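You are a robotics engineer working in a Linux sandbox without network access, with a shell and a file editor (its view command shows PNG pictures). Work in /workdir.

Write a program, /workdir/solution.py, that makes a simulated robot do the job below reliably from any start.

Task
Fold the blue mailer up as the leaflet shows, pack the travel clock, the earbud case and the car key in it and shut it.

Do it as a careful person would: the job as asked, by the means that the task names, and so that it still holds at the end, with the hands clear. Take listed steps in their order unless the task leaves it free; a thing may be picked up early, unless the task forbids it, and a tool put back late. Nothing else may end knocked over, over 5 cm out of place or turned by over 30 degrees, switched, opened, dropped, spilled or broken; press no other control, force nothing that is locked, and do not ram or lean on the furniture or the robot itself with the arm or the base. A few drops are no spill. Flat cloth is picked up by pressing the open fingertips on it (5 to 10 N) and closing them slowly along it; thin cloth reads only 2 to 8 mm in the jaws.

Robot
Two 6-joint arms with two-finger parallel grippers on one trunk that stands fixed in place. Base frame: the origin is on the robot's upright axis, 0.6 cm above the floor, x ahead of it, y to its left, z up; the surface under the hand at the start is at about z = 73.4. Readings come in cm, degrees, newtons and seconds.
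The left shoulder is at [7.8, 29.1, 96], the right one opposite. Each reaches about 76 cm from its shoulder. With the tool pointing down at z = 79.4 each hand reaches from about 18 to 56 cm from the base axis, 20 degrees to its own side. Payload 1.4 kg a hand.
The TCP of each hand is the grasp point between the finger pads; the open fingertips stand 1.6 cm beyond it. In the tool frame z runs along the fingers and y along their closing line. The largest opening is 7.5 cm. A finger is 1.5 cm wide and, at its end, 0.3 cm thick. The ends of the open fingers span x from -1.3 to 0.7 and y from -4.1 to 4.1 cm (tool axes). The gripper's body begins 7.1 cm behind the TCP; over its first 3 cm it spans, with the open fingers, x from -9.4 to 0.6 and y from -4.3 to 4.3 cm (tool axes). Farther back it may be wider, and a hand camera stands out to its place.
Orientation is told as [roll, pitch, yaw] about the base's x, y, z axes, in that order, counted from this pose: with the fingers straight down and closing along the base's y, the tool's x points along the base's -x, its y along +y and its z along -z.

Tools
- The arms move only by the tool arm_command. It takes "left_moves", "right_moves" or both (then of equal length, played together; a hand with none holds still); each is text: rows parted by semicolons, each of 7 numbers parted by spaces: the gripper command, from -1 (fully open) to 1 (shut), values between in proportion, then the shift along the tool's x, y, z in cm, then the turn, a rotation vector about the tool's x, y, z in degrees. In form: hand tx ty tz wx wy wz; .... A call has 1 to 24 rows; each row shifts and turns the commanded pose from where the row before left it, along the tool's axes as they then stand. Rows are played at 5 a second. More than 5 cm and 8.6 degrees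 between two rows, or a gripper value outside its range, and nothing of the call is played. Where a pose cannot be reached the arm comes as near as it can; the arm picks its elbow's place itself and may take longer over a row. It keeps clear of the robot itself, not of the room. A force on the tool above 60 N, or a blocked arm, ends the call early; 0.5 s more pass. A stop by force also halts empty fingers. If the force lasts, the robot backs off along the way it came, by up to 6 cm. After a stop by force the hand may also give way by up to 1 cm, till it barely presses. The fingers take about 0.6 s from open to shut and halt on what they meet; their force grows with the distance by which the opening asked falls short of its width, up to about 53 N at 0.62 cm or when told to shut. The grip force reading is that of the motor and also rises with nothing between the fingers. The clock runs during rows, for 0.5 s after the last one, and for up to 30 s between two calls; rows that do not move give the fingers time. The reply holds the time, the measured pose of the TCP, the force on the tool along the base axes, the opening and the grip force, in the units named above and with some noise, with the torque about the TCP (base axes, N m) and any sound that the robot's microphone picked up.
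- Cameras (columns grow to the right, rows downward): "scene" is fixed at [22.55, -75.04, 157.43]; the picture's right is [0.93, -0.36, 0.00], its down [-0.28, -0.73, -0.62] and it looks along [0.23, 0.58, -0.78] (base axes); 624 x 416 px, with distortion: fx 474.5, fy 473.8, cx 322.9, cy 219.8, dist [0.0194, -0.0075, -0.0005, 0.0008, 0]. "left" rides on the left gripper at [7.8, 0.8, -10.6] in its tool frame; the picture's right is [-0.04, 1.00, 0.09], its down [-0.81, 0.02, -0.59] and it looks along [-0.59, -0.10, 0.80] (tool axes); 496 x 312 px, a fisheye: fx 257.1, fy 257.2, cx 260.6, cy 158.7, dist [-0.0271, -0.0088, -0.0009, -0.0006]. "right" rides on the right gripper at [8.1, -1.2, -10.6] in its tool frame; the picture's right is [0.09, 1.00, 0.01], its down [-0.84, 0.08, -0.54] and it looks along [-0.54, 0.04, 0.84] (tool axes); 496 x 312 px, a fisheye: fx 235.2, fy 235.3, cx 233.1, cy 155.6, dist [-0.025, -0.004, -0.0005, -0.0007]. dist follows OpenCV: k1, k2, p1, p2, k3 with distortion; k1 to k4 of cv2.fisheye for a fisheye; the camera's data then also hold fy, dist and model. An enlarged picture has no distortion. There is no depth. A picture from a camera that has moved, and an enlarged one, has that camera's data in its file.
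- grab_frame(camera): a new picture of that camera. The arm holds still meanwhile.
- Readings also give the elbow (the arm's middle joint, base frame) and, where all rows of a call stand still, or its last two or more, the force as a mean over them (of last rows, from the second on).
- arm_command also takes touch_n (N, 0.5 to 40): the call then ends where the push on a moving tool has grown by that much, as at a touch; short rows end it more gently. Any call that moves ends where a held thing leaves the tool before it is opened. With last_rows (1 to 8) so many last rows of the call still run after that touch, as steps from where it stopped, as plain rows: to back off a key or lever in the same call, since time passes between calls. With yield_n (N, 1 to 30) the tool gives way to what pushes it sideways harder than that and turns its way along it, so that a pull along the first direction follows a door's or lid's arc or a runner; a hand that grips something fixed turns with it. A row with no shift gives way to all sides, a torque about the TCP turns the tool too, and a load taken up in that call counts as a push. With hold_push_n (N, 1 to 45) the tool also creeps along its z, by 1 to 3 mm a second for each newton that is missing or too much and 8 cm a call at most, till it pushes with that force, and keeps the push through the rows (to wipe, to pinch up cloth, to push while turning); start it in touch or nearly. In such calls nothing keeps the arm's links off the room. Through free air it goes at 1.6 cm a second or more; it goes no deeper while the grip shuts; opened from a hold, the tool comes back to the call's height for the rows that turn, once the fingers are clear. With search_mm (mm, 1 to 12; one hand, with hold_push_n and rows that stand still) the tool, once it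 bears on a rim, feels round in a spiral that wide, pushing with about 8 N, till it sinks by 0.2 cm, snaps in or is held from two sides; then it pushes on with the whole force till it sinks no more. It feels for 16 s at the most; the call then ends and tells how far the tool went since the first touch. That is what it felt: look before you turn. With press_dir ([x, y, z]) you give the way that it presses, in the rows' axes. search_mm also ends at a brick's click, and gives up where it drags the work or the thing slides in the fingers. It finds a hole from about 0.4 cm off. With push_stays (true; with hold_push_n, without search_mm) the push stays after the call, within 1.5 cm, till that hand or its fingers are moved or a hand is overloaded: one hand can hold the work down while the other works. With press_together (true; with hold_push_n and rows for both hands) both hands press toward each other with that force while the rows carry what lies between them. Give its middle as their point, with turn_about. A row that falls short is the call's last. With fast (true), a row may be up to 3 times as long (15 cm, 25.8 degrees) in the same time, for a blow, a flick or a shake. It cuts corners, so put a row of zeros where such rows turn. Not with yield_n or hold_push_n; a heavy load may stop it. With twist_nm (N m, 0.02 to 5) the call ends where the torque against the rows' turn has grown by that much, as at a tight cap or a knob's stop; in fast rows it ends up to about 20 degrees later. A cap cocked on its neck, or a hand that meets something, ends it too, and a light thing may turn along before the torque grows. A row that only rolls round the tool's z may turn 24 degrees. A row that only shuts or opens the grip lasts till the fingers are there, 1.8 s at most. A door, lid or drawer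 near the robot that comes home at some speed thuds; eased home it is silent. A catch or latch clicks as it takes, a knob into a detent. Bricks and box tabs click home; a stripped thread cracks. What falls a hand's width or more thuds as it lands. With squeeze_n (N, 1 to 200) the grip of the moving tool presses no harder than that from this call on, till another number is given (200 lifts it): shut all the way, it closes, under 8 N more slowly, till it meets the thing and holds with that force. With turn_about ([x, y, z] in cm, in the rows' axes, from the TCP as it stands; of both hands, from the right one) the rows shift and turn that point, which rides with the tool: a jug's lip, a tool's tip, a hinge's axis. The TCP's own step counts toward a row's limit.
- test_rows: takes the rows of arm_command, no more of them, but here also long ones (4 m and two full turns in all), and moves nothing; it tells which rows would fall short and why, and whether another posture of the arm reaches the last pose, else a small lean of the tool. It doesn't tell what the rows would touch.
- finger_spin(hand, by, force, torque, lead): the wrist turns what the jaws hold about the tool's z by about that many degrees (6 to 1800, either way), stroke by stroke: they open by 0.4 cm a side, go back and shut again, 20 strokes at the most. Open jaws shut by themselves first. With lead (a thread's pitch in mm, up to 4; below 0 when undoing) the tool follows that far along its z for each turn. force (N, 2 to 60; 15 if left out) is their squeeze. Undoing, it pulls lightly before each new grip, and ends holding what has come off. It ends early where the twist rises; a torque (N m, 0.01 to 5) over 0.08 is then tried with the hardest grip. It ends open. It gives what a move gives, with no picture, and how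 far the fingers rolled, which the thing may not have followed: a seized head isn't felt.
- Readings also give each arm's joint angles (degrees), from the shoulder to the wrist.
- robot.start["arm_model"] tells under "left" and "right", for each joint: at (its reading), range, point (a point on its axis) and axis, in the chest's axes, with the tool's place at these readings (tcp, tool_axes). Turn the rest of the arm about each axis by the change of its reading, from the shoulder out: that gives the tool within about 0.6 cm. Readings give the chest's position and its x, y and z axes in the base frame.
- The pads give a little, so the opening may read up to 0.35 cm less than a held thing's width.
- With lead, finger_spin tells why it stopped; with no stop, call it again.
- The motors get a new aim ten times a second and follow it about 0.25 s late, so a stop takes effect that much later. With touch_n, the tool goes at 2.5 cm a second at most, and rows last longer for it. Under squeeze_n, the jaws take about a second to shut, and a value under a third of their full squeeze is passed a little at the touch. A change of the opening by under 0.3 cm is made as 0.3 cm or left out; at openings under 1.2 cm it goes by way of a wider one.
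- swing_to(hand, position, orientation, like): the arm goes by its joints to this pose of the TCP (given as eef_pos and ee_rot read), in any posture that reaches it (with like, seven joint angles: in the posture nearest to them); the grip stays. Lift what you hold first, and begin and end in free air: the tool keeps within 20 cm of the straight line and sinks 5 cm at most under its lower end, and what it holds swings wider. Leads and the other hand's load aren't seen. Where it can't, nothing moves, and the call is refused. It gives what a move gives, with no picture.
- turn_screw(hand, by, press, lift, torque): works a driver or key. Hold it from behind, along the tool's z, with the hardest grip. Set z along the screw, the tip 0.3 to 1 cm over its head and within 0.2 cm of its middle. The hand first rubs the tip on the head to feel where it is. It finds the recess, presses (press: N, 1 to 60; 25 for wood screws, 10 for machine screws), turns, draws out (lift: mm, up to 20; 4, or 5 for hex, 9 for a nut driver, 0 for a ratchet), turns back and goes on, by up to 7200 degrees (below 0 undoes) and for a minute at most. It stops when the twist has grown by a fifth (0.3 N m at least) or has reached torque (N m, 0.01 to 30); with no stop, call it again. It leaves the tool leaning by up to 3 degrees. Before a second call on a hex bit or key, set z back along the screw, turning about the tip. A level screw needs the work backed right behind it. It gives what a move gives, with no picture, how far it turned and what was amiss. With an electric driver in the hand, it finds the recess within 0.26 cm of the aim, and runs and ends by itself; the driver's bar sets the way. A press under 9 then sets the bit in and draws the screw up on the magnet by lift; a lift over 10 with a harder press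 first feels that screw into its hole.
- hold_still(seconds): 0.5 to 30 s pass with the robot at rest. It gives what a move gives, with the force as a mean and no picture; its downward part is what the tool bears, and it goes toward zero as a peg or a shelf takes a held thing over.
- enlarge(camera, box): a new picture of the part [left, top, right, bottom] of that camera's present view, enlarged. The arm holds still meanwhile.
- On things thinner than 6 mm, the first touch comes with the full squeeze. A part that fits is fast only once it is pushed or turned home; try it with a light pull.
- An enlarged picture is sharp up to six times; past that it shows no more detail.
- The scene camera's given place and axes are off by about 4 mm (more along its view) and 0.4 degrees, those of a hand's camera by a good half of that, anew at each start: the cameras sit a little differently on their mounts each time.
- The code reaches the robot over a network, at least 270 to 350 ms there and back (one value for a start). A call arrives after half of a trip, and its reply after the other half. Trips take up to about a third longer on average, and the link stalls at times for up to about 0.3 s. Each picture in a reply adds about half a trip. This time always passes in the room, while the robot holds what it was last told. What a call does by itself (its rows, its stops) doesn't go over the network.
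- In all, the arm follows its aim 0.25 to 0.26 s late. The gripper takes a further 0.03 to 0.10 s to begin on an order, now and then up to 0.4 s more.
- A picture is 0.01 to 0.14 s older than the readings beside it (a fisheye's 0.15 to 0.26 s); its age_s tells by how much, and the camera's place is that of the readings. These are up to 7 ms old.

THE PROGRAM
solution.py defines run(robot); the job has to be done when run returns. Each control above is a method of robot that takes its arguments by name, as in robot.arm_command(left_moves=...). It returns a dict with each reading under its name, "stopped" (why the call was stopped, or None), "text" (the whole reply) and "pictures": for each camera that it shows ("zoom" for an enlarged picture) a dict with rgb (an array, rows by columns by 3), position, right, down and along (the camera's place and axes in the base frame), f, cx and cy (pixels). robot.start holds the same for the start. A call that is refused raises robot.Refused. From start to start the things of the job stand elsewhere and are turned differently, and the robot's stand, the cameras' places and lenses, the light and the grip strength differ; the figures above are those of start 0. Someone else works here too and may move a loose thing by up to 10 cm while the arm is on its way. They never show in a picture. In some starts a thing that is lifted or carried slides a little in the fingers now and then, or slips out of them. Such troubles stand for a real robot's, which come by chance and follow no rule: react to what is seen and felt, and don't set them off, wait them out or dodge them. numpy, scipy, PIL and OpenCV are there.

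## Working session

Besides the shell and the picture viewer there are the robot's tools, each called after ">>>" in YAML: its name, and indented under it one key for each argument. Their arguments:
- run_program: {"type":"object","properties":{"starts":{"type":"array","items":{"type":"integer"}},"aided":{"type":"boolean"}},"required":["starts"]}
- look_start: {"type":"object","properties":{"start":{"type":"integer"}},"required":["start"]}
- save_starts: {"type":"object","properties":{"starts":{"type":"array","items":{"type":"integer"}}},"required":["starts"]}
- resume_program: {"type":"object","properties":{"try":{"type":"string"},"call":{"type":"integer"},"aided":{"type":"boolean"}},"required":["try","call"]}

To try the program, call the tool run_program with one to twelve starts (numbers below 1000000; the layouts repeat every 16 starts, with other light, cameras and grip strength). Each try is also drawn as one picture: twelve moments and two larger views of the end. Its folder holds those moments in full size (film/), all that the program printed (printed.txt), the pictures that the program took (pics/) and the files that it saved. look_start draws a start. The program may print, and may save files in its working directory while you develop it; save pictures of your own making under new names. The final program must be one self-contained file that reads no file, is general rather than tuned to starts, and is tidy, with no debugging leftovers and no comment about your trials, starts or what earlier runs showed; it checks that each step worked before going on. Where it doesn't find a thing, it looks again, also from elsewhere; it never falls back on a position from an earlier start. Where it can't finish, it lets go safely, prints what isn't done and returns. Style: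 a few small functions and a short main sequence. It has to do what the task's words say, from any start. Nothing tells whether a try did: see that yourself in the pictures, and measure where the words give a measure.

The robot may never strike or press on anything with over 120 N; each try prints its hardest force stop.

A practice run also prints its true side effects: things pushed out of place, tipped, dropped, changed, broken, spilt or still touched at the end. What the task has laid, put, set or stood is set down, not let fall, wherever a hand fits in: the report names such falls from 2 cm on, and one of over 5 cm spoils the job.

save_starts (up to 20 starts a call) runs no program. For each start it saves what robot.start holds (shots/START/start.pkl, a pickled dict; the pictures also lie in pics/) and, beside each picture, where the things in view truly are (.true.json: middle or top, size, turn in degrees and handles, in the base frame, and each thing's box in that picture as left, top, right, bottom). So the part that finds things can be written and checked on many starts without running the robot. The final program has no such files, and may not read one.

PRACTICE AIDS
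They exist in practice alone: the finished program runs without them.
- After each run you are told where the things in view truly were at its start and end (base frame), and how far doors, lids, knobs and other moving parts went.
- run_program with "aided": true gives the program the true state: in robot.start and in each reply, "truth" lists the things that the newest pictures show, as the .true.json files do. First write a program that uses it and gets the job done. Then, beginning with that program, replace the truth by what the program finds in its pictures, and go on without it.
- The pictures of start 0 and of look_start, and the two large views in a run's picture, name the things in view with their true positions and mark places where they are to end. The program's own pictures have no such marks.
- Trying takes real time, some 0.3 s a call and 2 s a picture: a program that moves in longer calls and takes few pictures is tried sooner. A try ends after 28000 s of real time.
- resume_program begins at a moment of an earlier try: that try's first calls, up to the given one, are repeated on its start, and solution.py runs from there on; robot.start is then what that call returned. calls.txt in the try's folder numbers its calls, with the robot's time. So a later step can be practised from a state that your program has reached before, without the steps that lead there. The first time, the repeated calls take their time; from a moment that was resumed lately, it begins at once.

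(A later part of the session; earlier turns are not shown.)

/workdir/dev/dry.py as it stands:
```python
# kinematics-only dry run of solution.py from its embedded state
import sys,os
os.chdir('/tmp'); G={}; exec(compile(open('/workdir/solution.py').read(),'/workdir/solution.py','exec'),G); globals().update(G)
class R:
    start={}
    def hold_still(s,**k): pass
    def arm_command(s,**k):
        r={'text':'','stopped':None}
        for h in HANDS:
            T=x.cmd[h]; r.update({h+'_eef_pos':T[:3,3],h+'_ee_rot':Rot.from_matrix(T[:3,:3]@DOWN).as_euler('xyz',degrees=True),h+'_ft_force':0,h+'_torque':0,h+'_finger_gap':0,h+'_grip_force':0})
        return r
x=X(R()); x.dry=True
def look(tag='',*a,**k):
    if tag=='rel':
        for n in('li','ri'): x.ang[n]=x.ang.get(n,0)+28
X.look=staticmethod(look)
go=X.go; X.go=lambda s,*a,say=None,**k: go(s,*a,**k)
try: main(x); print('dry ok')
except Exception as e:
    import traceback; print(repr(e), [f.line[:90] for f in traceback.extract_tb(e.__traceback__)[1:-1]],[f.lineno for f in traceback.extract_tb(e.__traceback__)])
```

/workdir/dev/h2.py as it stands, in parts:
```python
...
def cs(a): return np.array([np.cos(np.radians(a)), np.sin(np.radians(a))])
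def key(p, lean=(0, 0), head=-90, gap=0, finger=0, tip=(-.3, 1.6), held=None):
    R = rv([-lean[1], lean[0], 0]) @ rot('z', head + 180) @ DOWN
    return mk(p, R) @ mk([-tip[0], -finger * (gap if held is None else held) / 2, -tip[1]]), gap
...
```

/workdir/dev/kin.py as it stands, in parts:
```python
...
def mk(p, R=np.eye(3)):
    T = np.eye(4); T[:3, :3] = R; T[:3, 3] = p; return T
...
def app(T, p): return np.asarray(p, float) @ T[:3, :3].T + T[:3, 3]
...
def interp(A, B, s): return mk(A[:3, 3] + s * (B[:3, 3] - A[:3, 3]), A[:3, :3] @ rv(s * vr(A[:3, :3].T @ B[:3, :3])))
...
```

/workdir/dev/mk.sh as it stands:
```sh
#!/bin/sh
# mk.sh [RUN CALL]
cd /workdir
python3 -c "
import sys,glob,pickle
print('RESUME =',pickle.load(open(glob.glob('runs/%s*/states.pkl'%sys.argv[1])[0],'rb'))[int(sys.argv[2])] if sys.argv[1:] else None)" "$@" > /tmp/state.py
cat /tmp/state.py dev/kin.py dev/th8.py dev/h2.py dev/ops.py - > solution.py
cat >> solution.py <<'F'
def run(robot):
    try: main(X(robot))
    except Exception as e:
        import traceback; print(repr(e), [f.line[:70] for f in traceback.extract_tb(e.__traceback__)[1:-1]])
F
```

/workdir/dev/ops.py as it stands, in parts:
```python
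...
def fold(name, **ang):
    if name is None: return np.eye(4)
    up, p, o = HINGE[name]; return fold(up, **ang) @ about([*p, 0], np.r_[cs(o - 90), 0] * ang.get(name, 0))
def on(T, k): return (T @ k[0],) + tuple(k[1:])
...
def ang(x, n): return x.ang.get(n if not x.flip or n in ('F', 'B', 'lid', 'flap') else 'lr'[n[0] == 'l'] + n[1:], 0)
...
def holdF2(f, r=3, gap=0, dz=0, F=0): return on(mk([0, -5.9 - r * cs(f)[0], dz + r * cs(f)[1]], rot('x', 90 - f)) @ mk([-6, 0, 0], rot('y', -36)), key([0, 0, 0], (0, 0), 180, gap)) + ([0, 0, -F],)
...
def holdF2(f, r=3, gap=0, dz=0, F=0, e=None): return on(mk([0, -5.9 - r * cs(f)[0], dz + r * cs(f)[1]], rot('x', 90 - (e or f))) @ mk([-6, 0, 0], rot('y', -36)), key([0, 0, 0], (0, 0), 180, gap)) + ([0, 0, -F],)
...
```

```bash
cd /workdir/dev; cat >> ops.py <<'E'
def roll(x):
    o0, i0 = ang(x, 'ro'), ang(x, 'ri') + ang(x, 'rt')
    def k(o, t, i, off=0, gap=None):
        p = app(fold('ri', ro=o, rt=t, ri=i), [21.1, -1.5, -.3 - off]); return key(p, (np.interp(o + t + i, [50, 150], [55, 0]), -28), -90, min(6, 10.1 - p[0]) if gap is None else gap, 1)
    x.go(r=[on(mk([5, 0, 5]), k(o0, 0, i0, 2, 0)), k(o0, 0, i0, 2, 0)]); x.look('at')
    x.go(r=[k(o0 + (90 - o0) * min(1, 1.7 * s), 0, i0 + (90 - i0) * s, 0, 6 * s) for s in np.linspace(0, 1, 9)], say='180'); x.look()
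    x.go(r=[k(90, 45 * s, 90) for s in np.linspace(0, 1, 5)], say='225'); x.look()
    x.go(r=[k(90, 45 + 30 * s, 90 + 13 * s) for s in np.linspace(0, 1, 7)], wait=2, say='268'); x.look()
    x.go(r=key([9.48, -1.5, 2.2], (0, -28), -90, 0), wait=3, say='shut'); x.look()
E
cat > /tmp/m.py <<'E'
def main(x):
    x.go(l=holdF2(90, F=5)); roll(x)
E
./mk.sh 045 126 < /tmp/m.py; python3 dry.py
```

```text
dry ok
```

>>> resume_program:
  try: "045_start8"
  call: 126
  aided: true

```text
start 8: the program ran to its end; ended at 266 s after 11 calls; force stops 0; side effects: lp box front is still touched; lp box right side is still touched; lp box right inner is still touched; picture: runs/046_start8/film.png
truly, at the start (base frame, cm): blue mailer middle [40.1, 9.6, 73.5], turned -112.0 degrees; travel clock middle [52.6, 41.3, 74.2], turned -87.0 degrees; blue mailer inside top [40.5, 9.4, 73.7], turned -112.0 degrees; earbud case middle [25.8, 42.6, 74.5], turned -94.0 degrees; car key middle [44.0, -30.2, 74.2], turned -148.0 degrees; blue mailer left front ear middle [36.5, 24.2, 73.5], turned to -0.0 degrees (shut 90.0, open 0.0); blue mailer left wall top middle [46.4, 24.8, 73.5], turned to 0.0 degrees (shut 90.0, open 0.0); blue mailer left inner wall middle [47.7, 28.0, 73.5], turned to 0.0 degrees (shut 90.0, open 0.0); blue mailer left outer wall middle [45.1, 21.6, 73.5], turned to -0.0 degrees (shut 90.0, open 0.0); blue mailer front wall middle [31.8, 13.0, 73.5], turned to 0.0 degrees (shut 90.0, open 0.0); blue mailer left back ear middle [53.0, 17.4, 73.5], turned to 0.0 degrees (shut 90.0, open 0.0); blue mailer right inner wall middle [32.6, -8.9, 73.5], turned to 0.0 degrees (shut 90.0, open 0.0); blue mailer right front ear middle [27.3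, 1.7, 73.5], turned to -0.0 degrees (shut 90.0, open 0.0); blue mailer back wall middle [48.5, 6.1, 73.5], turned to -0.0 degrees (shut 90.0, open 0.0); blue mailer right wall top middle [33.9, -5.7, 73.5], turned to 0.0 degrees (shut 90.0, open 0.0); blue mailer right outer wall middle [35.2, -2.5, 73.5], turned to -0.0 degrees (shut 90.0, open 0.0)
truly, at the end (base frame, cm): blue mailer middle [39.9, -0.2, 73.5], turned -90.0 degrees; travel clock middle [52.6, 41.3, 74.2], turned -87.0 degrees; blue mailer inside top [40.3, -0.2, 73.7], turned -90.0 degrees; earbud case middle [25.8, 42.6, 74.5], turned -94.0 degrees; car key middle [44.0, -30.2, 74.2], turned -148.0 degrees; blue mailer right front ear middle [36.6, -9.7, 76.5], turned to 89.9 degrees (shut 90.0, open 0.0); blue mailer right inner wall middle [39.8, -9.4, 77.1], turned to 123.5 degrees (shut 90.0, open 0.0); blue mailer right outer wall middle [39.8, -10.0, 76.7], turned to 90.5 degrees (shut 90.0, open 0.0); blue mailer right wall top middle [39.8, -9.7, 80.0], turned to 55.9 degrees (shut 90.0, open 0.0); blue mailer left front ear middle [34.1, 11.9, 76.5], turned to 0.0 degrees (shut 90.0, open 0.0); blue mailer right back ear middle [43.2, -9.7, 76.6], turned to 89.9 degrees (shut 90.0, open 0.0); blue mailer front wall middle [34.0, -0.2, 76.6], turned to 89.8 degrees (shut 90.0, open 0.0); blue mailer left outer wall middle [40.0, 12.8, 73.5], turned to 0.4 degrees (shut 90.0, open 0.0); blue mailer left wall top middle [40.0, 16.3, 73.6], turned to 1.2 degrees (shut 90.0, open 0.0); blue mailer right lid wing middle [46.0, -11.3, 85.6], turned to 1.3 degrees (shut 90.0, open 0.0); blue mailer left inner wall middle [40.0, 18.0, 76.3], turned to 61.0 degrees (shut 90.0, open 0.0)
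truly, parts that move: blue mailer left front ear turns from 90 (shut) to 0 (open) degrees: -0 at the start, -0 to -0 on the way, 0 at the end; blue mailer left wall top turns from 90 (shut) to 0 (open) degrees: 0 at the start, 0 to 1.2 on the way, 1.2 at the end; blue mailer left inner wall turns from 90 (shut) to 0 (open) degrees: 0 at the start, 0 to 61 on the way, 61 at the end; blue mailer left outer wall turns from 90 (shut) to 0 (open) degrees: -0 at the start, -0 to 0.4 on the way, 0.4 at the end; blue mailer front wall turns from 90 (shut) to 0 (open) degrees: 0 at the start, 0 to 89.8 on the way, 89.8 at the end; blue mailer left back ear turns from 90 (shut) to 0 (open) degrees: 0 at the start, -36.7 to 0 on the way, -36.7 at the end; blue mailer right inner wall turns from 90 (shut) to 0 (open) degrees: 0 at the start, 0 to 126.3 on the way, 123.5 at the end; blue mailer right front ear turns from 90 (shut) to 0 (open) degrees: -0 at the start, -0 to 90.1 on the way, 89.9 at the end
LOOK at [39.9  -0.24] 73.5 -90.5 tilt 0 rbe=84 rfe=82 ro=25 #129
   180 r tip [ 8.42 -1.22  7.37] lag [ 0.3  0.1  0.1  0.1 -0.3 -0.1] F [-1.1, -0.8, 2.4] T [0.05, 0.02, 0.0] gap 5.95 0.0
LOOK  [39.9  -0.24] 73.5 -90.5 tilt 0 rbe=90 rfe=90 ri=74 ro=90 rt=19 #131
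   225 r tip [ 8.15 -1.22  4.22] lag [ 0.3 -0.   0.2 -0.1 -0.8 -0.4] F [-0.4, 0.6, 2.2] T [0.0, 0.03, 0.01] gap 3.78 1.0
LOOK  [39.9  -0.24] 73.5 -90.5 tilt 0 B=88 ri=119 rt=15 #133
   !! stopped in row 9 (right hand): the held thing left the tool; the commanded pose is now the measured one []
   268 r tip [ 9.27 -1.06  2.86] lag [0. 0. 0. 0. 0. 0.] F [-0.2, 0.1, 0.3] T [0.04, -0.02, 0.01] gap 1.47 1.8
LOOK  [39.9  -0.21] 73.5 -90.4 tilt 0 ri=126 rt=46 #135
   shut r tip [ 9.56 -1.17  2.72] lag [ 0.3 -0.1  0.5 -0.6 -1.1 -0.5] F [-0.8, 0.1, 4.2] T [-0.2, -0.09, -0.08] gap 0.83 45.8
LOOK  [39.9  -0.21] 73.5 -90.4 tilt 0 ri=124 rt=56 #137
```

```bash
cd /workdir/dev; cat > /tmp/m.py <<'E'
def main(x):
    k = lambda z, F=0, g=0: key([9.48, -1.5, z], (0, -28), -90, g) + ([0, 0, -F],)
    for sq in (8, 16):
        x.go(r=[k(3, 0, 1.5)] * 3); x.look('loose')
        x.go(r=[k(3)] * 6, squeeze_n=sq, say='sq'); x.look()
        x.go(r=[k(z, F) for z, F in zip(np.linspace(3, 1.5, 8), np.linspace(0, 1.5 * sq, 8))], wait=2, say='down'); x.look()
    x.go(r=[k(2, 0, 1.5)] * 3 + [k(2, 0, 4)] * 3); x.look('open')
E
./mk.sh 046 137 < /tmp/m.py; python3 dry.py
```

```text
dry ok
```

>>> resume_program:
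  try: "046_start8"
  call: 137
  aided: true

```text
start 8: the program ran to its end; ended at 285 s after 14 calls; force stops 0; side effects: lp box front is still touched; lp box right inner is still touched; picture: runs/047_start8/film.png
truly, at the start (base frame, cm): blue mailer middle [40.1, 9.6, 73.5], turned -112.0 degrees; travel clock middle [52.6, 41.3, 74.2], turned -87.0 degrees; blue mailer inside top [40.5, 9.4, 73.7], turned -112.0 degrees; earbud case middle [25.8, 42.6, 74.5], turned -94.0 degrees; car key middle [44.0, -30.2, 74.2], turned -148.0 degrees; blue mailer left front ear middle [36.5, 24.2, 73.5], turned to -0.0 degrees (shut 90.0, open 0.0); blue mailer left wall top middle [46.4, 24.8, 73.5], turned to 0.0 degrees (shut 90.0, open 0.0); blue mailer left inner wall middle [47.7, 28.0, 73.5], turned to 0.0 degrees (shut 90.0, open 0.0); blue mailer left outer wall middle [45.1, 21.6, 73.5], turned to -0.0 degrees (shut 90.0, open 0.0); blue mailer front wall middle [31.8, 13.0, 73.5], turned to 0.0 degrees (shut 90.0, open 0.0); blue mailer left back ear middle [53.0, 17.4, 73.5], turned to 0.0 degrees (shut 90.0, open 0.0); blue mailer right inner wall middle [32.6, -8.9, 73.5], turned to 0.0 degrees (shut 90.0, open 0.0); blue mailer right front ear middle [27.3, 1.7, 73.5], turned to -0.0 degrees (shut 90.0, open 0.0); blue mailer back wall middle [48.5, 6.1, 73.5], turned to -0.0 degrees (shut 90.0, open 0.0); blue mailer right wall top middle [33.9, -5.7, 73.5], turned to 0.0 degrees (shut 90.0, open 0.0); blue mailer right outer wall middle [35.2, -2.5, 73.5], turned to -0.0 degrees (shut 90.0, open 0.0)
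truly, at the end (base frame, cm): blue mailer middle [39.5, -0.9, 73.6], turned -93.0 degrees; travel clock middle [52.6, 41.3, 74.2], turned -87.0 degrees; blue mailer inside top [39.9, -0.9, 73.8], turned -93.0 degrees; earbud case middle [25.8, 42.6, 74.5], turned -94.0 degrees; car key middle [44.0, -30.2, 74.2], turned -148.0 degrees; blue mailer right front ear middle [35.8, -10.2, 76.7], turned to 89.5 degrees (shut 90.0, open 0.0); blue mailer right outer wall middle [39.1, -10.7, 76.8], turned to 89.0 degrees (shut 90.0, open 0.0); blue mailer right inner wall middle [39.2, -9.2, 77.5], turned to 112.7 degrees (shut 90.0, open 0.0); blue mailer right wall top middle [39.1, -10.5, 80.2], turned to 47.3 degrees (shut 90.0, open 0.0); blue mailer left front ear middle [34.2, 11.5, 76.6], turned to 0.0 degrees (shut 90.0, open 0.0); blue mailer right back ear middle [42.5, -10.5, 76.8], turned to 89.4 degrees (shut 90.0, open 0.0); blue mailer front wall middle [33.6, -0.6, 76.8], turned to 89.3 degrees (shut 90.0, open 0.0); blue mailer left outer wall middle [40.1, 12.1, 73.6], turned to 0.8 degrees (shut 90.0, open 0.0); blue mailer left wall top middle [40.3, 15.6, 73.6], turned to 1.2 degrees (shut 90.0, open 0.0); blue mailer left inner wall middle [40.4, 17.3, 76.4], turned to 61.0 degrees (shut 90.0, open 0.0); blue mailer right lid wing middle [45.3, -12.1, 85.7], turned to 1.3 degrees (shut 90.0, open 0.0)
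truly, parts that move: blue mailer left front ear turns from 90 (shut) to 0 (open) degrees: -0 at the start, -0 to -0 on the way, 0 at the end; blue mailer left wall top turns from 90 (shut) to 0 (open) degrees: 0 at the start, 0 to 1.2 on the way, 1.2 at the end; blue mailer left inner wall turns from 90 (shut) to 0 (open) degrees: 0 at the start, 0 to 61 on the way, 61 at the end; blue mailer left outer wall turns from 90 (shut) to 0 (open) degrees: -0 at the start, -0 to 1.8 on the way, 0.8 at the end; blue mailer front wall turns from 90 (shut) to 0 (open) degrees: 0 at the start, 0 to 89.8 on the way, 89.3 at the end; blue mailer left back ear turns from 90 (shut) to 0 (open) degrees: 0 at the start, -36.7 to 0 on the way, -36.7 at the end; blue mailer right inner wall turns from 90 (shut) to 0 (open) degrees: 0 at the start, 0 to 126.3 on the way, 112.7 at the end; blue mailer right front ear turns from 90 (shut) to 0 (open) degrees: -0 at the start, -0 to 90.1 on the way, 89.5 at the end
LOOK loose [39.77 -0.4 ] 73.6 -90.9 tilt 0 rt=47 #139
   sq r tip [ 9.4  -1.33  3.1 ] lag [ 0.2  0.1  0.1 -0.1 -0.6  0.2] F [1.8, 1.0, -2.3] T [-0.02, -0.06, -0.03] gap 1.18 7.0
LOOK  [39.7  -0.53] 73.7 -91.2 tilt 1 rt=50 #141
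   down r tip [ 9.57 -1.52  1.69] lag [ 2.2  0.7  1.3  1.3 -5.5 -0.7] F [-2.5, 0.2, 23.7] T [0.01, -0.21, -0.03] gap 0.9 8.9
LOOK  [39.57 -0.49] 73.5 -91.6 tilt 0 ri=118 rt=61 #143
LOOK loose [39.35 -1.23] 74.0 -92.1 tilt 2 ri=121 rt=51 #145
   sq r tip [ 9.47 -1.26  3.02] lag [ 0.2  0.  -0.   0.2 -0.4  0.2] F [0.9, 3.4, -3.7] T [-0.4, -0.06, -0.03] gap 0.99 13.7
LOOK  [39.3  -1.29] 74.0 -92.3 tilt 2 ri=122 rt=56 #147
   down r tip [ 9.69 -2.35  1.23] lag [ 3.5  1.4  1.8  2.3 -8.9 -0.8] F [-3.5, -0.4, 34.4] T [-0.21, -0.42, -0.17] gap 0.86 29.1
LOOK  [39.22 -0.94] 73.5 -93.5 tilt 0 ri=120 rt=59 #149
LOOK open [39.52 -0.89] 73.6 -92.7 tilt 1 ri=113 ro=89 rt=47 #151
```

```bash
cd /workdir/dev; cat >> ops.py <<'E'
def roll(x, at=False):
    o0, i0 = ang(x, 'ro'), ang(x, 'ri') + ang(x, 'rt')
    def k(o, t, i, r, lean, gap=None, off=0):
        p = app(fold('ri', ro=o, rt=t, ri=i), [16.82 + r, -1.5, -.3 - off]); return key(p, (lean, -28), -90, min(6, 11 - p[0]) if gap is None else gap, 1)
    if not at: x.go(r=[on(mk([5, 0, 5]), k(o0, 0, i0, 3, 55, 0, 2)), k(o0, 0, i0, 3, 55, 0, 2)]); x.look('at')
    x.go(r=[k(o0 + (90 - o0) * s, 0, i0, 3 - 1.8 * s, 55 - 35 * s, 0) for s in np.linspace(0, 1, 7)], say='up'); x.look()
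    x.go(r=[k(90, 92 * s, min(42, i0 + 80 * s), 1.2 + .6 * s * s, 20 - 20 * s, 0) + (np.insert(-9 * cs(30 + 100 * s), 1, 0),) for s in np.linspace(0, 1, 10)], wait=1, say='t'); x.look()
    x.go(r=[k(90, 90, 42 + 18 * s, 2 + 2 * s, 0) for s in np.linspace(0, 1, 5)], say='240'); x.look()
    x.go(r=[k(90, 90, 60 + 25 * s, 4, 0) for s in np.linspace(0, 1, 7)], wait=2, say='268'); x.look()
    x.go(r=key([9.48, -1.5, 2.2], (0, -28), -90, 0), wait=3, say='shut'); x.look()
    x.go(r=[key([9.48, -1.5, 2.2], (0, -28), -90, 4)] * 3); x.look('open')
E
cat > /tmp/m.py <<'E'
def main(x):
    roll(x, True)
E
./mk.sh 046 129 < /tmp/m.py; python3 dry.py
```

```text
dry ok
```

>>> resume_program:
  try: "046_start8"
  call: 129
  aided: true

```text
start 8: the program ran to its end; ended at 270 s after 12 calls; force stops 0; side effects: lp box front is still touched; lp box right inner is still touched; picture: runs/048_start8/film.png
truly, at the start (base frame, cm): blue mailer middle [40.1, 9.6, 73.5], turned -112.0 degrees; travel clock middle [52.6, 41.3, 74.2], turned -87.0 degrees; blue mailer inside top [40.5, 9.4, 73.7], turned -112.0 degrees; earbud case middle [25.8, 42.6, 74.5], turned -94.0 degrees; car key middle [44.0, -30.2, 74.2], turned -148.0 degrees; blue mailer left front ear middle [36.5, 24.2, 73.5], turned to -0.0 degrees (shut 90.0, open 0.0); blue mailer left wall top middle [46.4, 24.8, 73.5], turned to 0.0 degrees (shut 90.0, open 0.0); blue mailer left inner wall middle [47.7, 28.0, 73.5], turned to 0.0 degrees (shut 90.0, open 0.0); blue mailer left outer wall middle [45.1, 21.6, 73.5], turned to -0.0 degrees (shut 90.0, open 0.0); blue mailer front wall middle [31.8, 13.0, 73.5], turned to 0.0 degrees (shut 90.0, open 0.0); blue mailer left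 back ear middle [53.0, 17.4, 73.5], turned to 0.0 degrees (shut 90.0, open 0.0); blue mailer right inner wall middle [32.6, -8.9, 73.5], turned to 0.0 degrees (shut 90.0, open 0.0); blue mailer right front ear middle [27.3, 1.7, 73.5], turned to -0.0 degrees (shut 90.0, open 0.0); blue mailer back wall middle [48.5, 6.1, 73.5], turned to -0.0 degrees (shut 90.0, open 0.0); blue mailer right wall top middle [33.9, -5.7, 73.5], turned to 0.0 degrees (shut 90.0, open 0.0); blue mailer right outer wall middle [35.2, -2.5, 73.5], turned to -0.0 degrees (shut 90.0, open 0.0)
truly, at the end (base frame, cm): blue mailer middle [40.2, -0.6, 73.5], turned -90.0 degrees; travel clock middle [52.6, 41.3, 74.2], turned -87.0 degrees; blue mailer inside top [40.6, -0.6, 73.7], turned -90.0 degrees; earbud case middle [25.8, 42.6, 74.5], turned -94.0 degrees; car key middle [44.0, -30.2, 74.2], turned -148.0 degrees; blue mailer right inner wall middle [40.2, -8.5, 77.1], turned to 67.4 degrees (shut 90.0, open 0.0); blue mailer right front ear middle [36.8, -10.1, 76.6], turned to 89.4 degrees (shut 90.0, open 0.0); blue mailer left front ear middle [34.2, 11.5, 76.5], turned to 0.0 degrees (shut 90.0, open 0.0); blue mailer right wall top middle [40.1, -10.3, 79.8], turned to 87.6 degrees (shut 90.0, open 0.0); blue mailer right outer wall middle [40.1, -10.5, 76.7], turned to 88.5 degrees (shut 90.0, open 0.0); blue mailer right back ear middle [43.6, -10.1, 76.6], turned to 89.4 degrees (shut 90.0, open 0.0); blue mailer front wall middle [34.2, -0.6, 76.6], turned to 89.1 degrees (shut 90.0, open 0.0); blue mailer left outer wall middle [40.2, 12.4, 73.5], turned to 0.4 degrees (shut 90.0, open 0.0); blue mailer back wall middle [46.2, -0.6, 76.7], turned to 87.4 degrees (shut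 90.0, open 0.0); blue mailer left wall top middle [40.2, 15.9, 73.6], turned to 1.2 degrees (shut 90.0, open 0.0); blue mailer lid middle [46.5, -0.6, 85.5], turned to 1.2 degrees (shut 90.0, open 0.0)
truly, parts that move: blue mailer left front ear turns from 90 (shut) to 0 (open) degrees: -0 at the start, -0 to -0 on the way, 0 at the end; blue mailer left wall top turns from 90 (shut) to 0 (open) degrees: 0 at the start, 0 to 1.2 on the way, 1.2 at the end; blue mailer left inner wall turns from 90 (shut) to 0 (open) degrees: 0 at the start, 0 to 61 on the way, 61 at the end; blue mailer left outer wall turns from 90 (shut) to 0 (open) degrees: -0 at the start, -0 to 0.4 on the way, 0.4 at the end; blue mailer front wall turns from 90 (shut) to 0 (open) degrees: 0 at the start, 0 to 89.7 on the way, 89.1 at the end; blue mailer left back ear turns from 90 (shut) to 0 (open) degrees: 0 at the start, -36.7 to 0 on the way, -36.7 at the end; blue mailer right inner wall turns from 90 (shut) to 0 (open) degrees: 0 at the start, 0 to 90 on the way, 67.4 at the end; blue mailer right front ear turns from 90 (shut) to 0 (open) degrees: -0 at the start, -0 to 89.5 on the way, 89.4 at the end
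   up r tip [ 9.59 -1.21  8.53] lag [ 0.3  0.   0.3 -0.1 -1.   0.1] F [-0.4, -1.8, 1.4] T [0.0, -0.02, 0.03] gap 0.0 34.9
LOOK  [39.9  -0.24] 73.5 -90.5 tilt 0 rbe=89 rfe=89 ri=28 ro=88 rt=4 #131
   t r tip [ 8.89 -1.76  4.78] lag [ 1.8  2.1  0.5  5.5 -3.9 -0.3] F [0.6, 2.8, 6.1] T [0.12, -0.05, 0.02] gap 0.0 35.0
LOOK  [39.9  -0.24] 73.5 -90.6 tilt 0 ri=90 ro=89 rt=79 #133
   240 r tip [ 6.36 -0.57  3.89] lag [ 0.9  2.5  0.7  6.1 -1.6  0. ] F [-4.0, 6.5, 11.7] T [-0.41, 0.12, -0.2] gap 3.97 0.1
LOOK  [40.08 -0.5 ] 73.5 -90.2 tilt 0 B=87 ri=72 rt=88 #135
   268 r tip [ 6.6  -0.46  3.41] lag [ 1.   3.   0.9  7.5 -1.8 -0. ] F [-3.1, 8.9, 12.9] T [-0.45, 0.13, -0.3] gap 2.4 0.1
LOOK  [40.08 -0.5 ] 73.5 -90.2 tilt 0 ri=68 rt=89 #137
   shut r tip [ 7.69 -0.52  2.95] lag [ 1.   1.7  0.6  4.6 -1.9 -0.2] F [-1.3, 1.8, 5.8] T [-0.1, 0.09, -0.08] gap 0.0 38.5
LOOK  [40.08 -0.5 ] 73.5 -90.2 tilt 0 ri=71 #139
LOOK open [40.18 -0.6 ] 73.5 -90.2 tilt 0 ri=67 rt=88 #141
```

```bash
cd /workdir/dev; cat > /tmp/m.py <<'E'
def main(x):
    k = lambda u, z, l, F=0: key([u, -1.5, z], (l, -28), -90, 0) + ([F, 0, 0],)
    x.go(r=[k(8, 4, -5), k(7.5, 2.2, -12)], step=.7, say='slide'); x.look()
    x.go(r=[k(8.3, 2, -12), k(8.8, 1.8, -12)], step=.3, wait=1, say='push'); x.look()
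    x.go(r=[k(8.8, 1.6, -12, 5)], step=.3, wait=1, say='more'); x.look(); print(x.r['text'][-300:], [k for k in x.r if 'ound' in k])
    x.go(r=[k(6, 2, -12), k(2, 4, -5), k(1, 12, 0)]); x.look('away', size=50, at=(8, 0, 3))
E
./mk.sh 048 133 < /tmp/m.py; python3 dry.py
```

```text
   CLEAR chest 5.1 arms 0.9
   CLEAR chest 6.1 arms 1.1
 []
   CLEAR chest 5.9 arms -2.8
dry ok
```

```bash
cd /workdir/dev; sed -i 's/\[k(6, 2, -12), k(2, 4, -5), k(1, 12, 0)\]/[k(6.5, 2, -5), k(5, 4, 5), k(5, 12, 15)]/' /tmp/m.py; ./mk.sh 048 133 < /tmp/m.py; python3 dry.py
```

```text
   CLEAR chest 5.1 arms 0.9
   CLEAR chest 6.1 arms 1.1
 []
dry ok
```

>>> resume_program:
  try: "048_start8"
  call: 133
  aided: true

```text
start 8: the program ran to its end; ended at 270 s after 6 calls; force stops 0; side effects: lp box front is still touched; lp box right inner is still touched; picture: runs/049_start8/film.png
truly, at the start (base frame, cm): blue mailer middle [40.1, 9.6, 73.5], turned -112.0 degrees; travel clock middle [52.6, 41.3, 74.2], turned -87.0 degrees; blue mailer inside top [40.5, 9.4, 73.7], turned -112.0 degrees; earbud case middle [25.8, 42.6, 74.5], turned -94.0 degrees; car key middle [44.0, -30.2, 74.2], turned -148.0 degrees; blue mailer left front ear middle [36.5, 24.2, 73.5], turned to -0.0 degrees (shut 90.0, open 0.0); blue mailer left wall top middle [46.4, 24.8, 73.5], turned to 0.0 degrees (shut 90.0, open 0.0); blue mailer left inner wall middle [47.7, 28.0, 73.5], turned to 0.0 degrees (shut 90.0, open 0.0); blue mailer left outer wall middle [45.1, 21.6, 73.5], turned to -0.0 degrees (shut 90.0, open 0.0); blue mailer front wall middle [31.8, 13.0, 73.5], turned to 0.0 degrees (shut 90.0, open 0.0); blue mailer left back ear middle [53.0, 17.4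, 73.5], turned to 0.0 degrees (shut 90.0, open 0.0); blue mailer right inner wall middle [32.6, -8.9, 73.5], turned to 0.0 degrees (shut 90.0, open 0.0); blue mailer right front ear middle [27.3, 1.7, 73.5], turned to -0.0 degrees (shut 90.0, open 0.0); blue mailer back wall middle [48.5, 6.1, 73.5], turned to -0.0 degrees (shut 90.0, open 0.0); blue mailer right wall top middle [33.9, -5.7, 73.5], turned to 0.0 degrees (shut 90.0, open 0.0); blue mailer right outer wall middle [35.2, -2.5, 73.5], turned to -0.0 degrees (shut 90.0, open 0.0)
truly, at the end (base frame, cm): blue mailer middle [39.9, -0.2, 73.5], turned -91.0 degrees; travel clock middle [52.6, 41.3, 74.2], turned -87.0 degrees; blue mailer inside top [40.3, -0.2, 73.7], turned -91.0 degrees; earbud case middle [25.8, 42.6, 74.5], turned -94.0 degrees; car key middle [44.0, -30.2, 74.2], turned -148.0 degrees; blue mailer right front ear middle [36.5, -9.7, 76.5], turned to 89.5 degrees (shut 90.0, open 0.0); blue mailer right inner wall middle [39.8, -8.9, 76.9], turned to 93.9 degrees (shut 90.0, open 0.0); blue mailer right outer wall middle [39.8, -10.1, 76.7], turned to 89.2 degrees (shut 90.0, open 0.0); blue mailer right wall top middle [39.8, -9.8, 79.9], turned to 76.5 degrees (shut 90.0, open 0.0); blue mailer left front ear middle [34.1, 11.9, 76.5], turned to 0.0 degrees (shut 90.0, open 0.0); blue mailer right back ear middle [43.2, -9.8, 76.6], turned to 89.5 degrees (shut 90.0, open 0.0); blue mailer front wall middle [34.0, -0.2, 76.6], turned to 89.7 degrees (shut 90.0, open 0.0); blue mailer left outer wall middle [40.0, 12.8, 73.5], turned to 0.4 degrees (shut 90.0, open 0.0); blue mailer back wall middle [45.9, -0.3, 76.7], turned to 87.4 degrees (shut 90.0, open 0.0); blue mailer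 left wall top middle [40.0, 16.2, 73.6], turned to 1.2 degrees (shut 90.0, open 0.0); blue mailer left inner wall middle [40.1, 18.0, 76.3], turned to 61.0 degrees (shut 90.0, open 0.0)
truly, parts that move: blue mailer left front ear turns from 90 (shut) to 0 (open) degrees: -0 at the start, -0 to -0 on the way, 0 at the end; blue mailer left wall top turns from 90 (shut) to 0 (open) degrees: 0 at the start, 0 to 1.2 on the way, 1.2 at the end; blue mailer left inner wall turns from 90 (shut) to 0 (open) degrees: 0 at the start, 0 to 61 on the way, 61 at the end; blue mailer left outer wall turns from 90 (shut) to 0 (open) degrees: -0 at the start, -0 to 0.4 on the way, 0.4 at the end; blue mailer front wall turns from 90 (shut) to 0 (open) degrees: 0 at the start, 0 to 89.7 on the way, 89.7 at the end; blue mailer left back ear turns from 90 (shut) to 0 (open) degrees: 0 at the start, 0 to 0 on the way, 0 at the end; blue mailer right inner wall turns from 90 (shut) to 0 (open) degrees: 0 at the start, 0 to 93.9 on the way, 93.9 at the end; blue mailer right front ear turns from 90 (shut) to 0 (open) degrees: -0 at the start, -0 to 89.5 on the way, 89.5 at the end
   CLEAR chest 5.1 arms 0.9
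   slide r tip [ 7.08 -1.26  2.17] lag [ 0.2  0.4 -0.1  1.2 -0.5  0.3] F [-0.7, -0.8, 2.9] T [0.02, 0.01, 0.03] gap 0.0 34.9
LOOK  [39.9  -0.24] 73.5 -90.6 tilt 0 B=87 ri=84 rt=76 #135
   CLEAR chest 6.1 arms 1.0
   push r tip [ 7.96 -1.21  1.71] lag [ 0.3  0.8 -0.1  1.5 -0.9 -0.3] F [0.4, 3.4, 1.5] T [0.03, -0.04, 0.0] gap 0.0 35.5
LOOK  [39.9  -0.24] 73.5 -90.6 tilt 0 ri=90 rt=79 #137
   CLEAR chest 5.5 arms 1.4
   more r tip [ 8.44 -1.34  1.64] lag [ 0.9  2.8 -0.2  7.5 -2.3 -0.4] F [-0.5, 7.5, 6.6] T [0.13, 0.0, 0.04] gap 0.0 35.2
LOOK  [39.9  -0.24] 73.5 -90.6 tilt 0 ri=94 rt=76 #139
KeyError('text') []
```

```bash
cd /workdir && ls dev runs | head -100 && cat dev/mk.sh && cat dev/h2.py
```

```text
dev:
base0.py
dry.py
e1.py
e2.py
exp.py
fitflat.py
h2.py
kin.py
mk.sh
mock.py
model.py
mont.py
ops.py
opt.py
phys.py
sim.py
t.py
th8.py
util.py

runs:
002_start3
003_start8
004_start8
005_start8
006_start8
007_start8
008_start8
009_start8
010_start8
011_start8
012_start8
013_start8
014_start8
015_start8
016_start8
017_start8
018_start8
019_start8
020_start1
020_start2
020_start5
020_start8
021_start8
022_start8
023_start8
024_start8
025_start8
026_start8
027_start8
028_start8
029_start8
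030_start8
031_start8
032_start8
033_start8
034_start8
035_start8
036_start8
037_start8
038_start8
039_start8
040_start8
041_start8
042_start8
043_start8
044_start8
045_start8
046_start8
047_start8
048_start8
049_start8
#!/bin/sh
# mk.sh [RUN CALL]
cd /workdir
python3 -c "
import sys,glob,pickle
print('RESUME =',pickle.load(open(glob.glob('runs/%s*/states.pkl'%sys.argv[1])[0],'rb'))[int(sys.argv[2])] if sys.argv[1:] else None)" "$@" > /tmp/state.py
cat /tmp/state.py dev/kin.py dev/th8.py dev/h2.py dev/ops.py - > solution.py
cat >> solution.py <<'F'
def run(robot):
    try: main(X(robot))
    except Exception as e:
        import traceback; print(repr(e), [f.line[:70] for f in traceback.extract_tb(e.__traceback__)[1:-1]])
F
LOG = []
np.set_printoptions(suppress=True, linewidth=200, precision=2)
PIVOTS={'back wall':(0,5.9),'front wall':(0,-5.9),'left outer wall':(-9.83,0),'right outer wall':(9.83,0)}
SHORT={'front wall':'F','back wall':'B','lid':'lid','tuck flap':'flap'}
for n in('left','right'): SHORT.update({n+' front ear':n[0]+'fe',n+' back ear':n[0]+'be',n+' outer wall':n[0]+'o',n+' wall top':n[0]+'t',n+' inner wall':n[0]+'i',n+' lid wing':n[0]+'w'})
FLIP = np.diag([-1., 1, 1, 1])
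def cs(a): return np.array([np.cos(np.radians(a)), np.sin(np.radians(a))])
def key(p, lean=(0, 0), head=-90, gap=0, finger=0, tip=(-.3, 1.6), held=None):
    R = rv([-lean[1], lean[0], 0]) @ rot('z', head + 180) @ DOWN
    return mk(p, R) @ mk([-tip[0], -finger * (gap if held is None else held) / 2, -tip[1]]), gap
class Counted:
    def __init__(s, r): s.r = r; s.start = r.start; s.n = 0
    def __getattr__(s, k):
        def f(**a): s.n += 1; return getattr(s.r, k)(**a)
        return f
STATES = {}
class X:
    def __init__(s, robot, th=None):
        s.real = not isinstance(getattr(robot, '__dict__', {}).get('frames'), list); s.robot = robot = Counted(robot)
        if RESUME and s.real: s.__dict__.update(pickle.loads(RESUME)); robot.n = s.n; return
        s.r = robot.start if 'left_eef_pos' in robot.start else robot.hold_still(seconds=.5)
        s.cmd = {h: read_pose(s.r, h) for h in HANDS}; s.gap = {h: float(np.clip(s.r[h + '_finger_gap'], 0, 7.5)) for h in HANDS}
        s.th = {h: np.array(TH[h]) * s.real for h in HANDS}
        s.cam = robot.grab_frame(camera='scene')['pictures']['scene']; s.M = None; s.z = 73.5; s.flip = False; s.ang = {}
    def look(s, tag='', size=110, at=(0, 2, 4), cams=()):
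        T = {}
        if s.M is None: rs = [s.robot.grab_frame(camera='scene')]
        else:
            c = s.cam; d = app(s.M, np.array(at) * [-1 if s.flip else 1, 1, 1]) - c['position']; x = c['cx'] + c['f'] * (d @ c['right']) / (d @ c['along']); y = c['cy'] + c['f'] * (d @ c['down']) / (d @ c['along'])
            rs = [s.robot.enlarge(camera='scene', box=[x - size, y - size / 1.5, x + size, y + size / 1.5])]
        rs += [s.robot.grab_frame(camera=s.hand(c)) for c in cams]
        for r in rs:
            for t in r['truth']: T[t['name']] = t
        if 'blue mailer' in T:
            m = T['blue mailer']; A = [(0, 0)]; B = [m['centre'][:2]]; yaw = m['yaw']
            for n, p in PIVOTS.items():
                if 'blue mailer ' + n in T: A.append(p); B.append(T['blue mailer ' + n]['pivot'][:2])
            A = np.array(A) @ [1, 1j]; B = np.array(B) @ [1, 1j]
            r = np.sum((B - B.mean()) * np.conj(A - A.mean())) + 40 * np.exp(1j * np.radians(yaw)); r /= abs(r); c = B.mean() - r * A.mean()
            s.M = mk([c.real, c.imag, s.z], rot('z', np.degrees(np.angle(r))))
            print('LOOK', tag, s.M[:2, 3], m['centre'][2], '%.1f' % np.degrees(np.angle(r)), 'tilt', m['tilt'], end=' ')
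        else: print('LOOK', tag, end=' ')
        s.T = T; ang = {SHORT[n[12:]]: t['now'] for n, t in T.items() if 'now' in t}
        ch = {k: v for k, v in sorted(ang.items()) if abs(v - s.ang.get(k, 0)) > .9}; s.ang.update(ch)
        s.n = s.robot.n; print(' '.join('%s=%.0f' % kv for kv in ch.items()), '#%d' % s.n)
        if s.real:
            s.cam.pop('rgb', 0); s.r = {k: v for k, v in s.r.items() if k not in ('pictures', 'truth', 'text')}
            STATES[s.n] = pickle.dumps({k: v for k, v in s.__dict__.items() if k not in ('robot', 'T')}); pickle.dump(STATES, open('states.pkl', 'wb'))
    def hand(s, c): return HANDS[(c[0] == 'r') != s.flip]
    def tocmd(s, h, W):
        C = W
        for _ in range(3): C = C @ inv(true_pose(h, C, s.th[h])) @ W
        return C
    def now(s, c):
        h = s.hand(c); T = inv(s.M) @ true_pose(h, read_pose(s.r, h), s.th[h]); return FLIP @ T @ MIR if s.flip else T
    def rows(s, h, path, step, turn, M):
        A, g0 = s.cmd[h], s.gap[h]; out = []
        for B, g, *F in path:
            F = np.r_[F[0] if F else [0, 0, 0], 0, 0, 0][:6] * ([-1, 1, 1, 1, -1, -1] if s.flip else 1)
            B = loaded(h, s.tocmd(h, M @ (FLIP @ B @ MIR if s.flip else B)), (F.reshape(2, 3) @ M[:3, :3].T).ravel()); e = diff(A, B); n = max(1, int(np.ceil(max(np.linalg.norm(e[:3]) / step, np.linalg.norm(e[3:]) / turn))))
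            out += [(interp(A, B, (k + 1) / n), g0 + (g - g0) * (k + 1) / n) for k in range(n)]; A, g0 = B, g
        m = min((margin(h, T), i, ik(h, T).round().tolist()) for i, (T, _) in enumerate(out))
        if m[0] < 3: print('   margin', h, '%.1f' % m[0], m[1:], len(out))
        if m[0] < 0: raise Exception('unreachable')
        return out
    def go(s, l=None, r=None, step=3, turn=8, wait=0, say=None, M=None, **k):
        P = {s.hand(c): p for c, p in (('l', l), ('r', r)) if p is not None}
        R = {h: s.rows(h, p if isinstance(p, list) else [p], step, turn, s.M if M is None else M) for h, p in P.items()}
        n = max(map(len, R.values())) + wait
        for h in R: R[h] += [R[h][-1]] * (n - len(R[h]))
        P = [[balls(h, R[h][i][0] if h in R else read_pose(s.r, h)) for h in HANDS] for i in range(n)]; c = min(chest(b) for p in P for b in p), min(apart(*p) for p in P)
        if min(c) < 1.5: print('   CLEAR chest %.1f arms %.1f' % c)
        for i in range(0, n, 24):
            a = {}
            for h in R:
                t = []
                for T, g in R[h][i:i + 24]:
                    D = inv(s.cmd[h]) @ T; t.append(' '.join('%.4f' % v for v in [np.clip(1 - g / 3.75, -1, 1), *D[:3, 3], *vr(D[:3, :3])])); s.cmd[h] = T; s.gap[h] = g
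                a[h + '_moves'] = '; '.join(t)
            s.r = r = s.robot.arm_command(**a, **k)
            LOG.append([(h, s.cmd[h], read_pose(r, h), r[h + '_ft_force'], r[h + '_torque']) for h in HANDS]); s.real and pickle.dump(LOG, open('log.pkl', 'wb'))
            extra = [l for l in r['text'].split('\n') if l and not l.startswith(('clock', 'left_', 'right_', 'chest', 'left joints', 'right joints', 'stops so', 'stopped in'))]
            if extra or r['stopped']: print('   !!', r['stopped'], extra)
            if 'out of reach' in r['text'] or 'passed its limit' in (r['stopped'] or ''): raise Exception('short')
            if r['stopped']:
                for h in R: s.cmd[h] = read_pose(r, h)
                break
        if say:
            for c in 'lr':
                h = s.hand(c)
                if h in R: print('  ', say, c, 'tip', app(s.now(c), [-.3, 0, 1.6]), 'lag', diff(s.cmd[h], read_pose(r, h)).round(1), 'F', r[h + '_ft_force'], 'T', r[h + '_torque'], 'gap', r[h + '_finger_gap'], r[h + '_grip_force'])
        return r
    def park(s, hands='lr'):
        s.go(**{c: key([24 if c == 'r' else -24, 0, 18], gap=s.gap[s.hand(c)]) for c in hands}, M=mk([32, 0, s.z], rot('z', -90)), step=4.5)
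```

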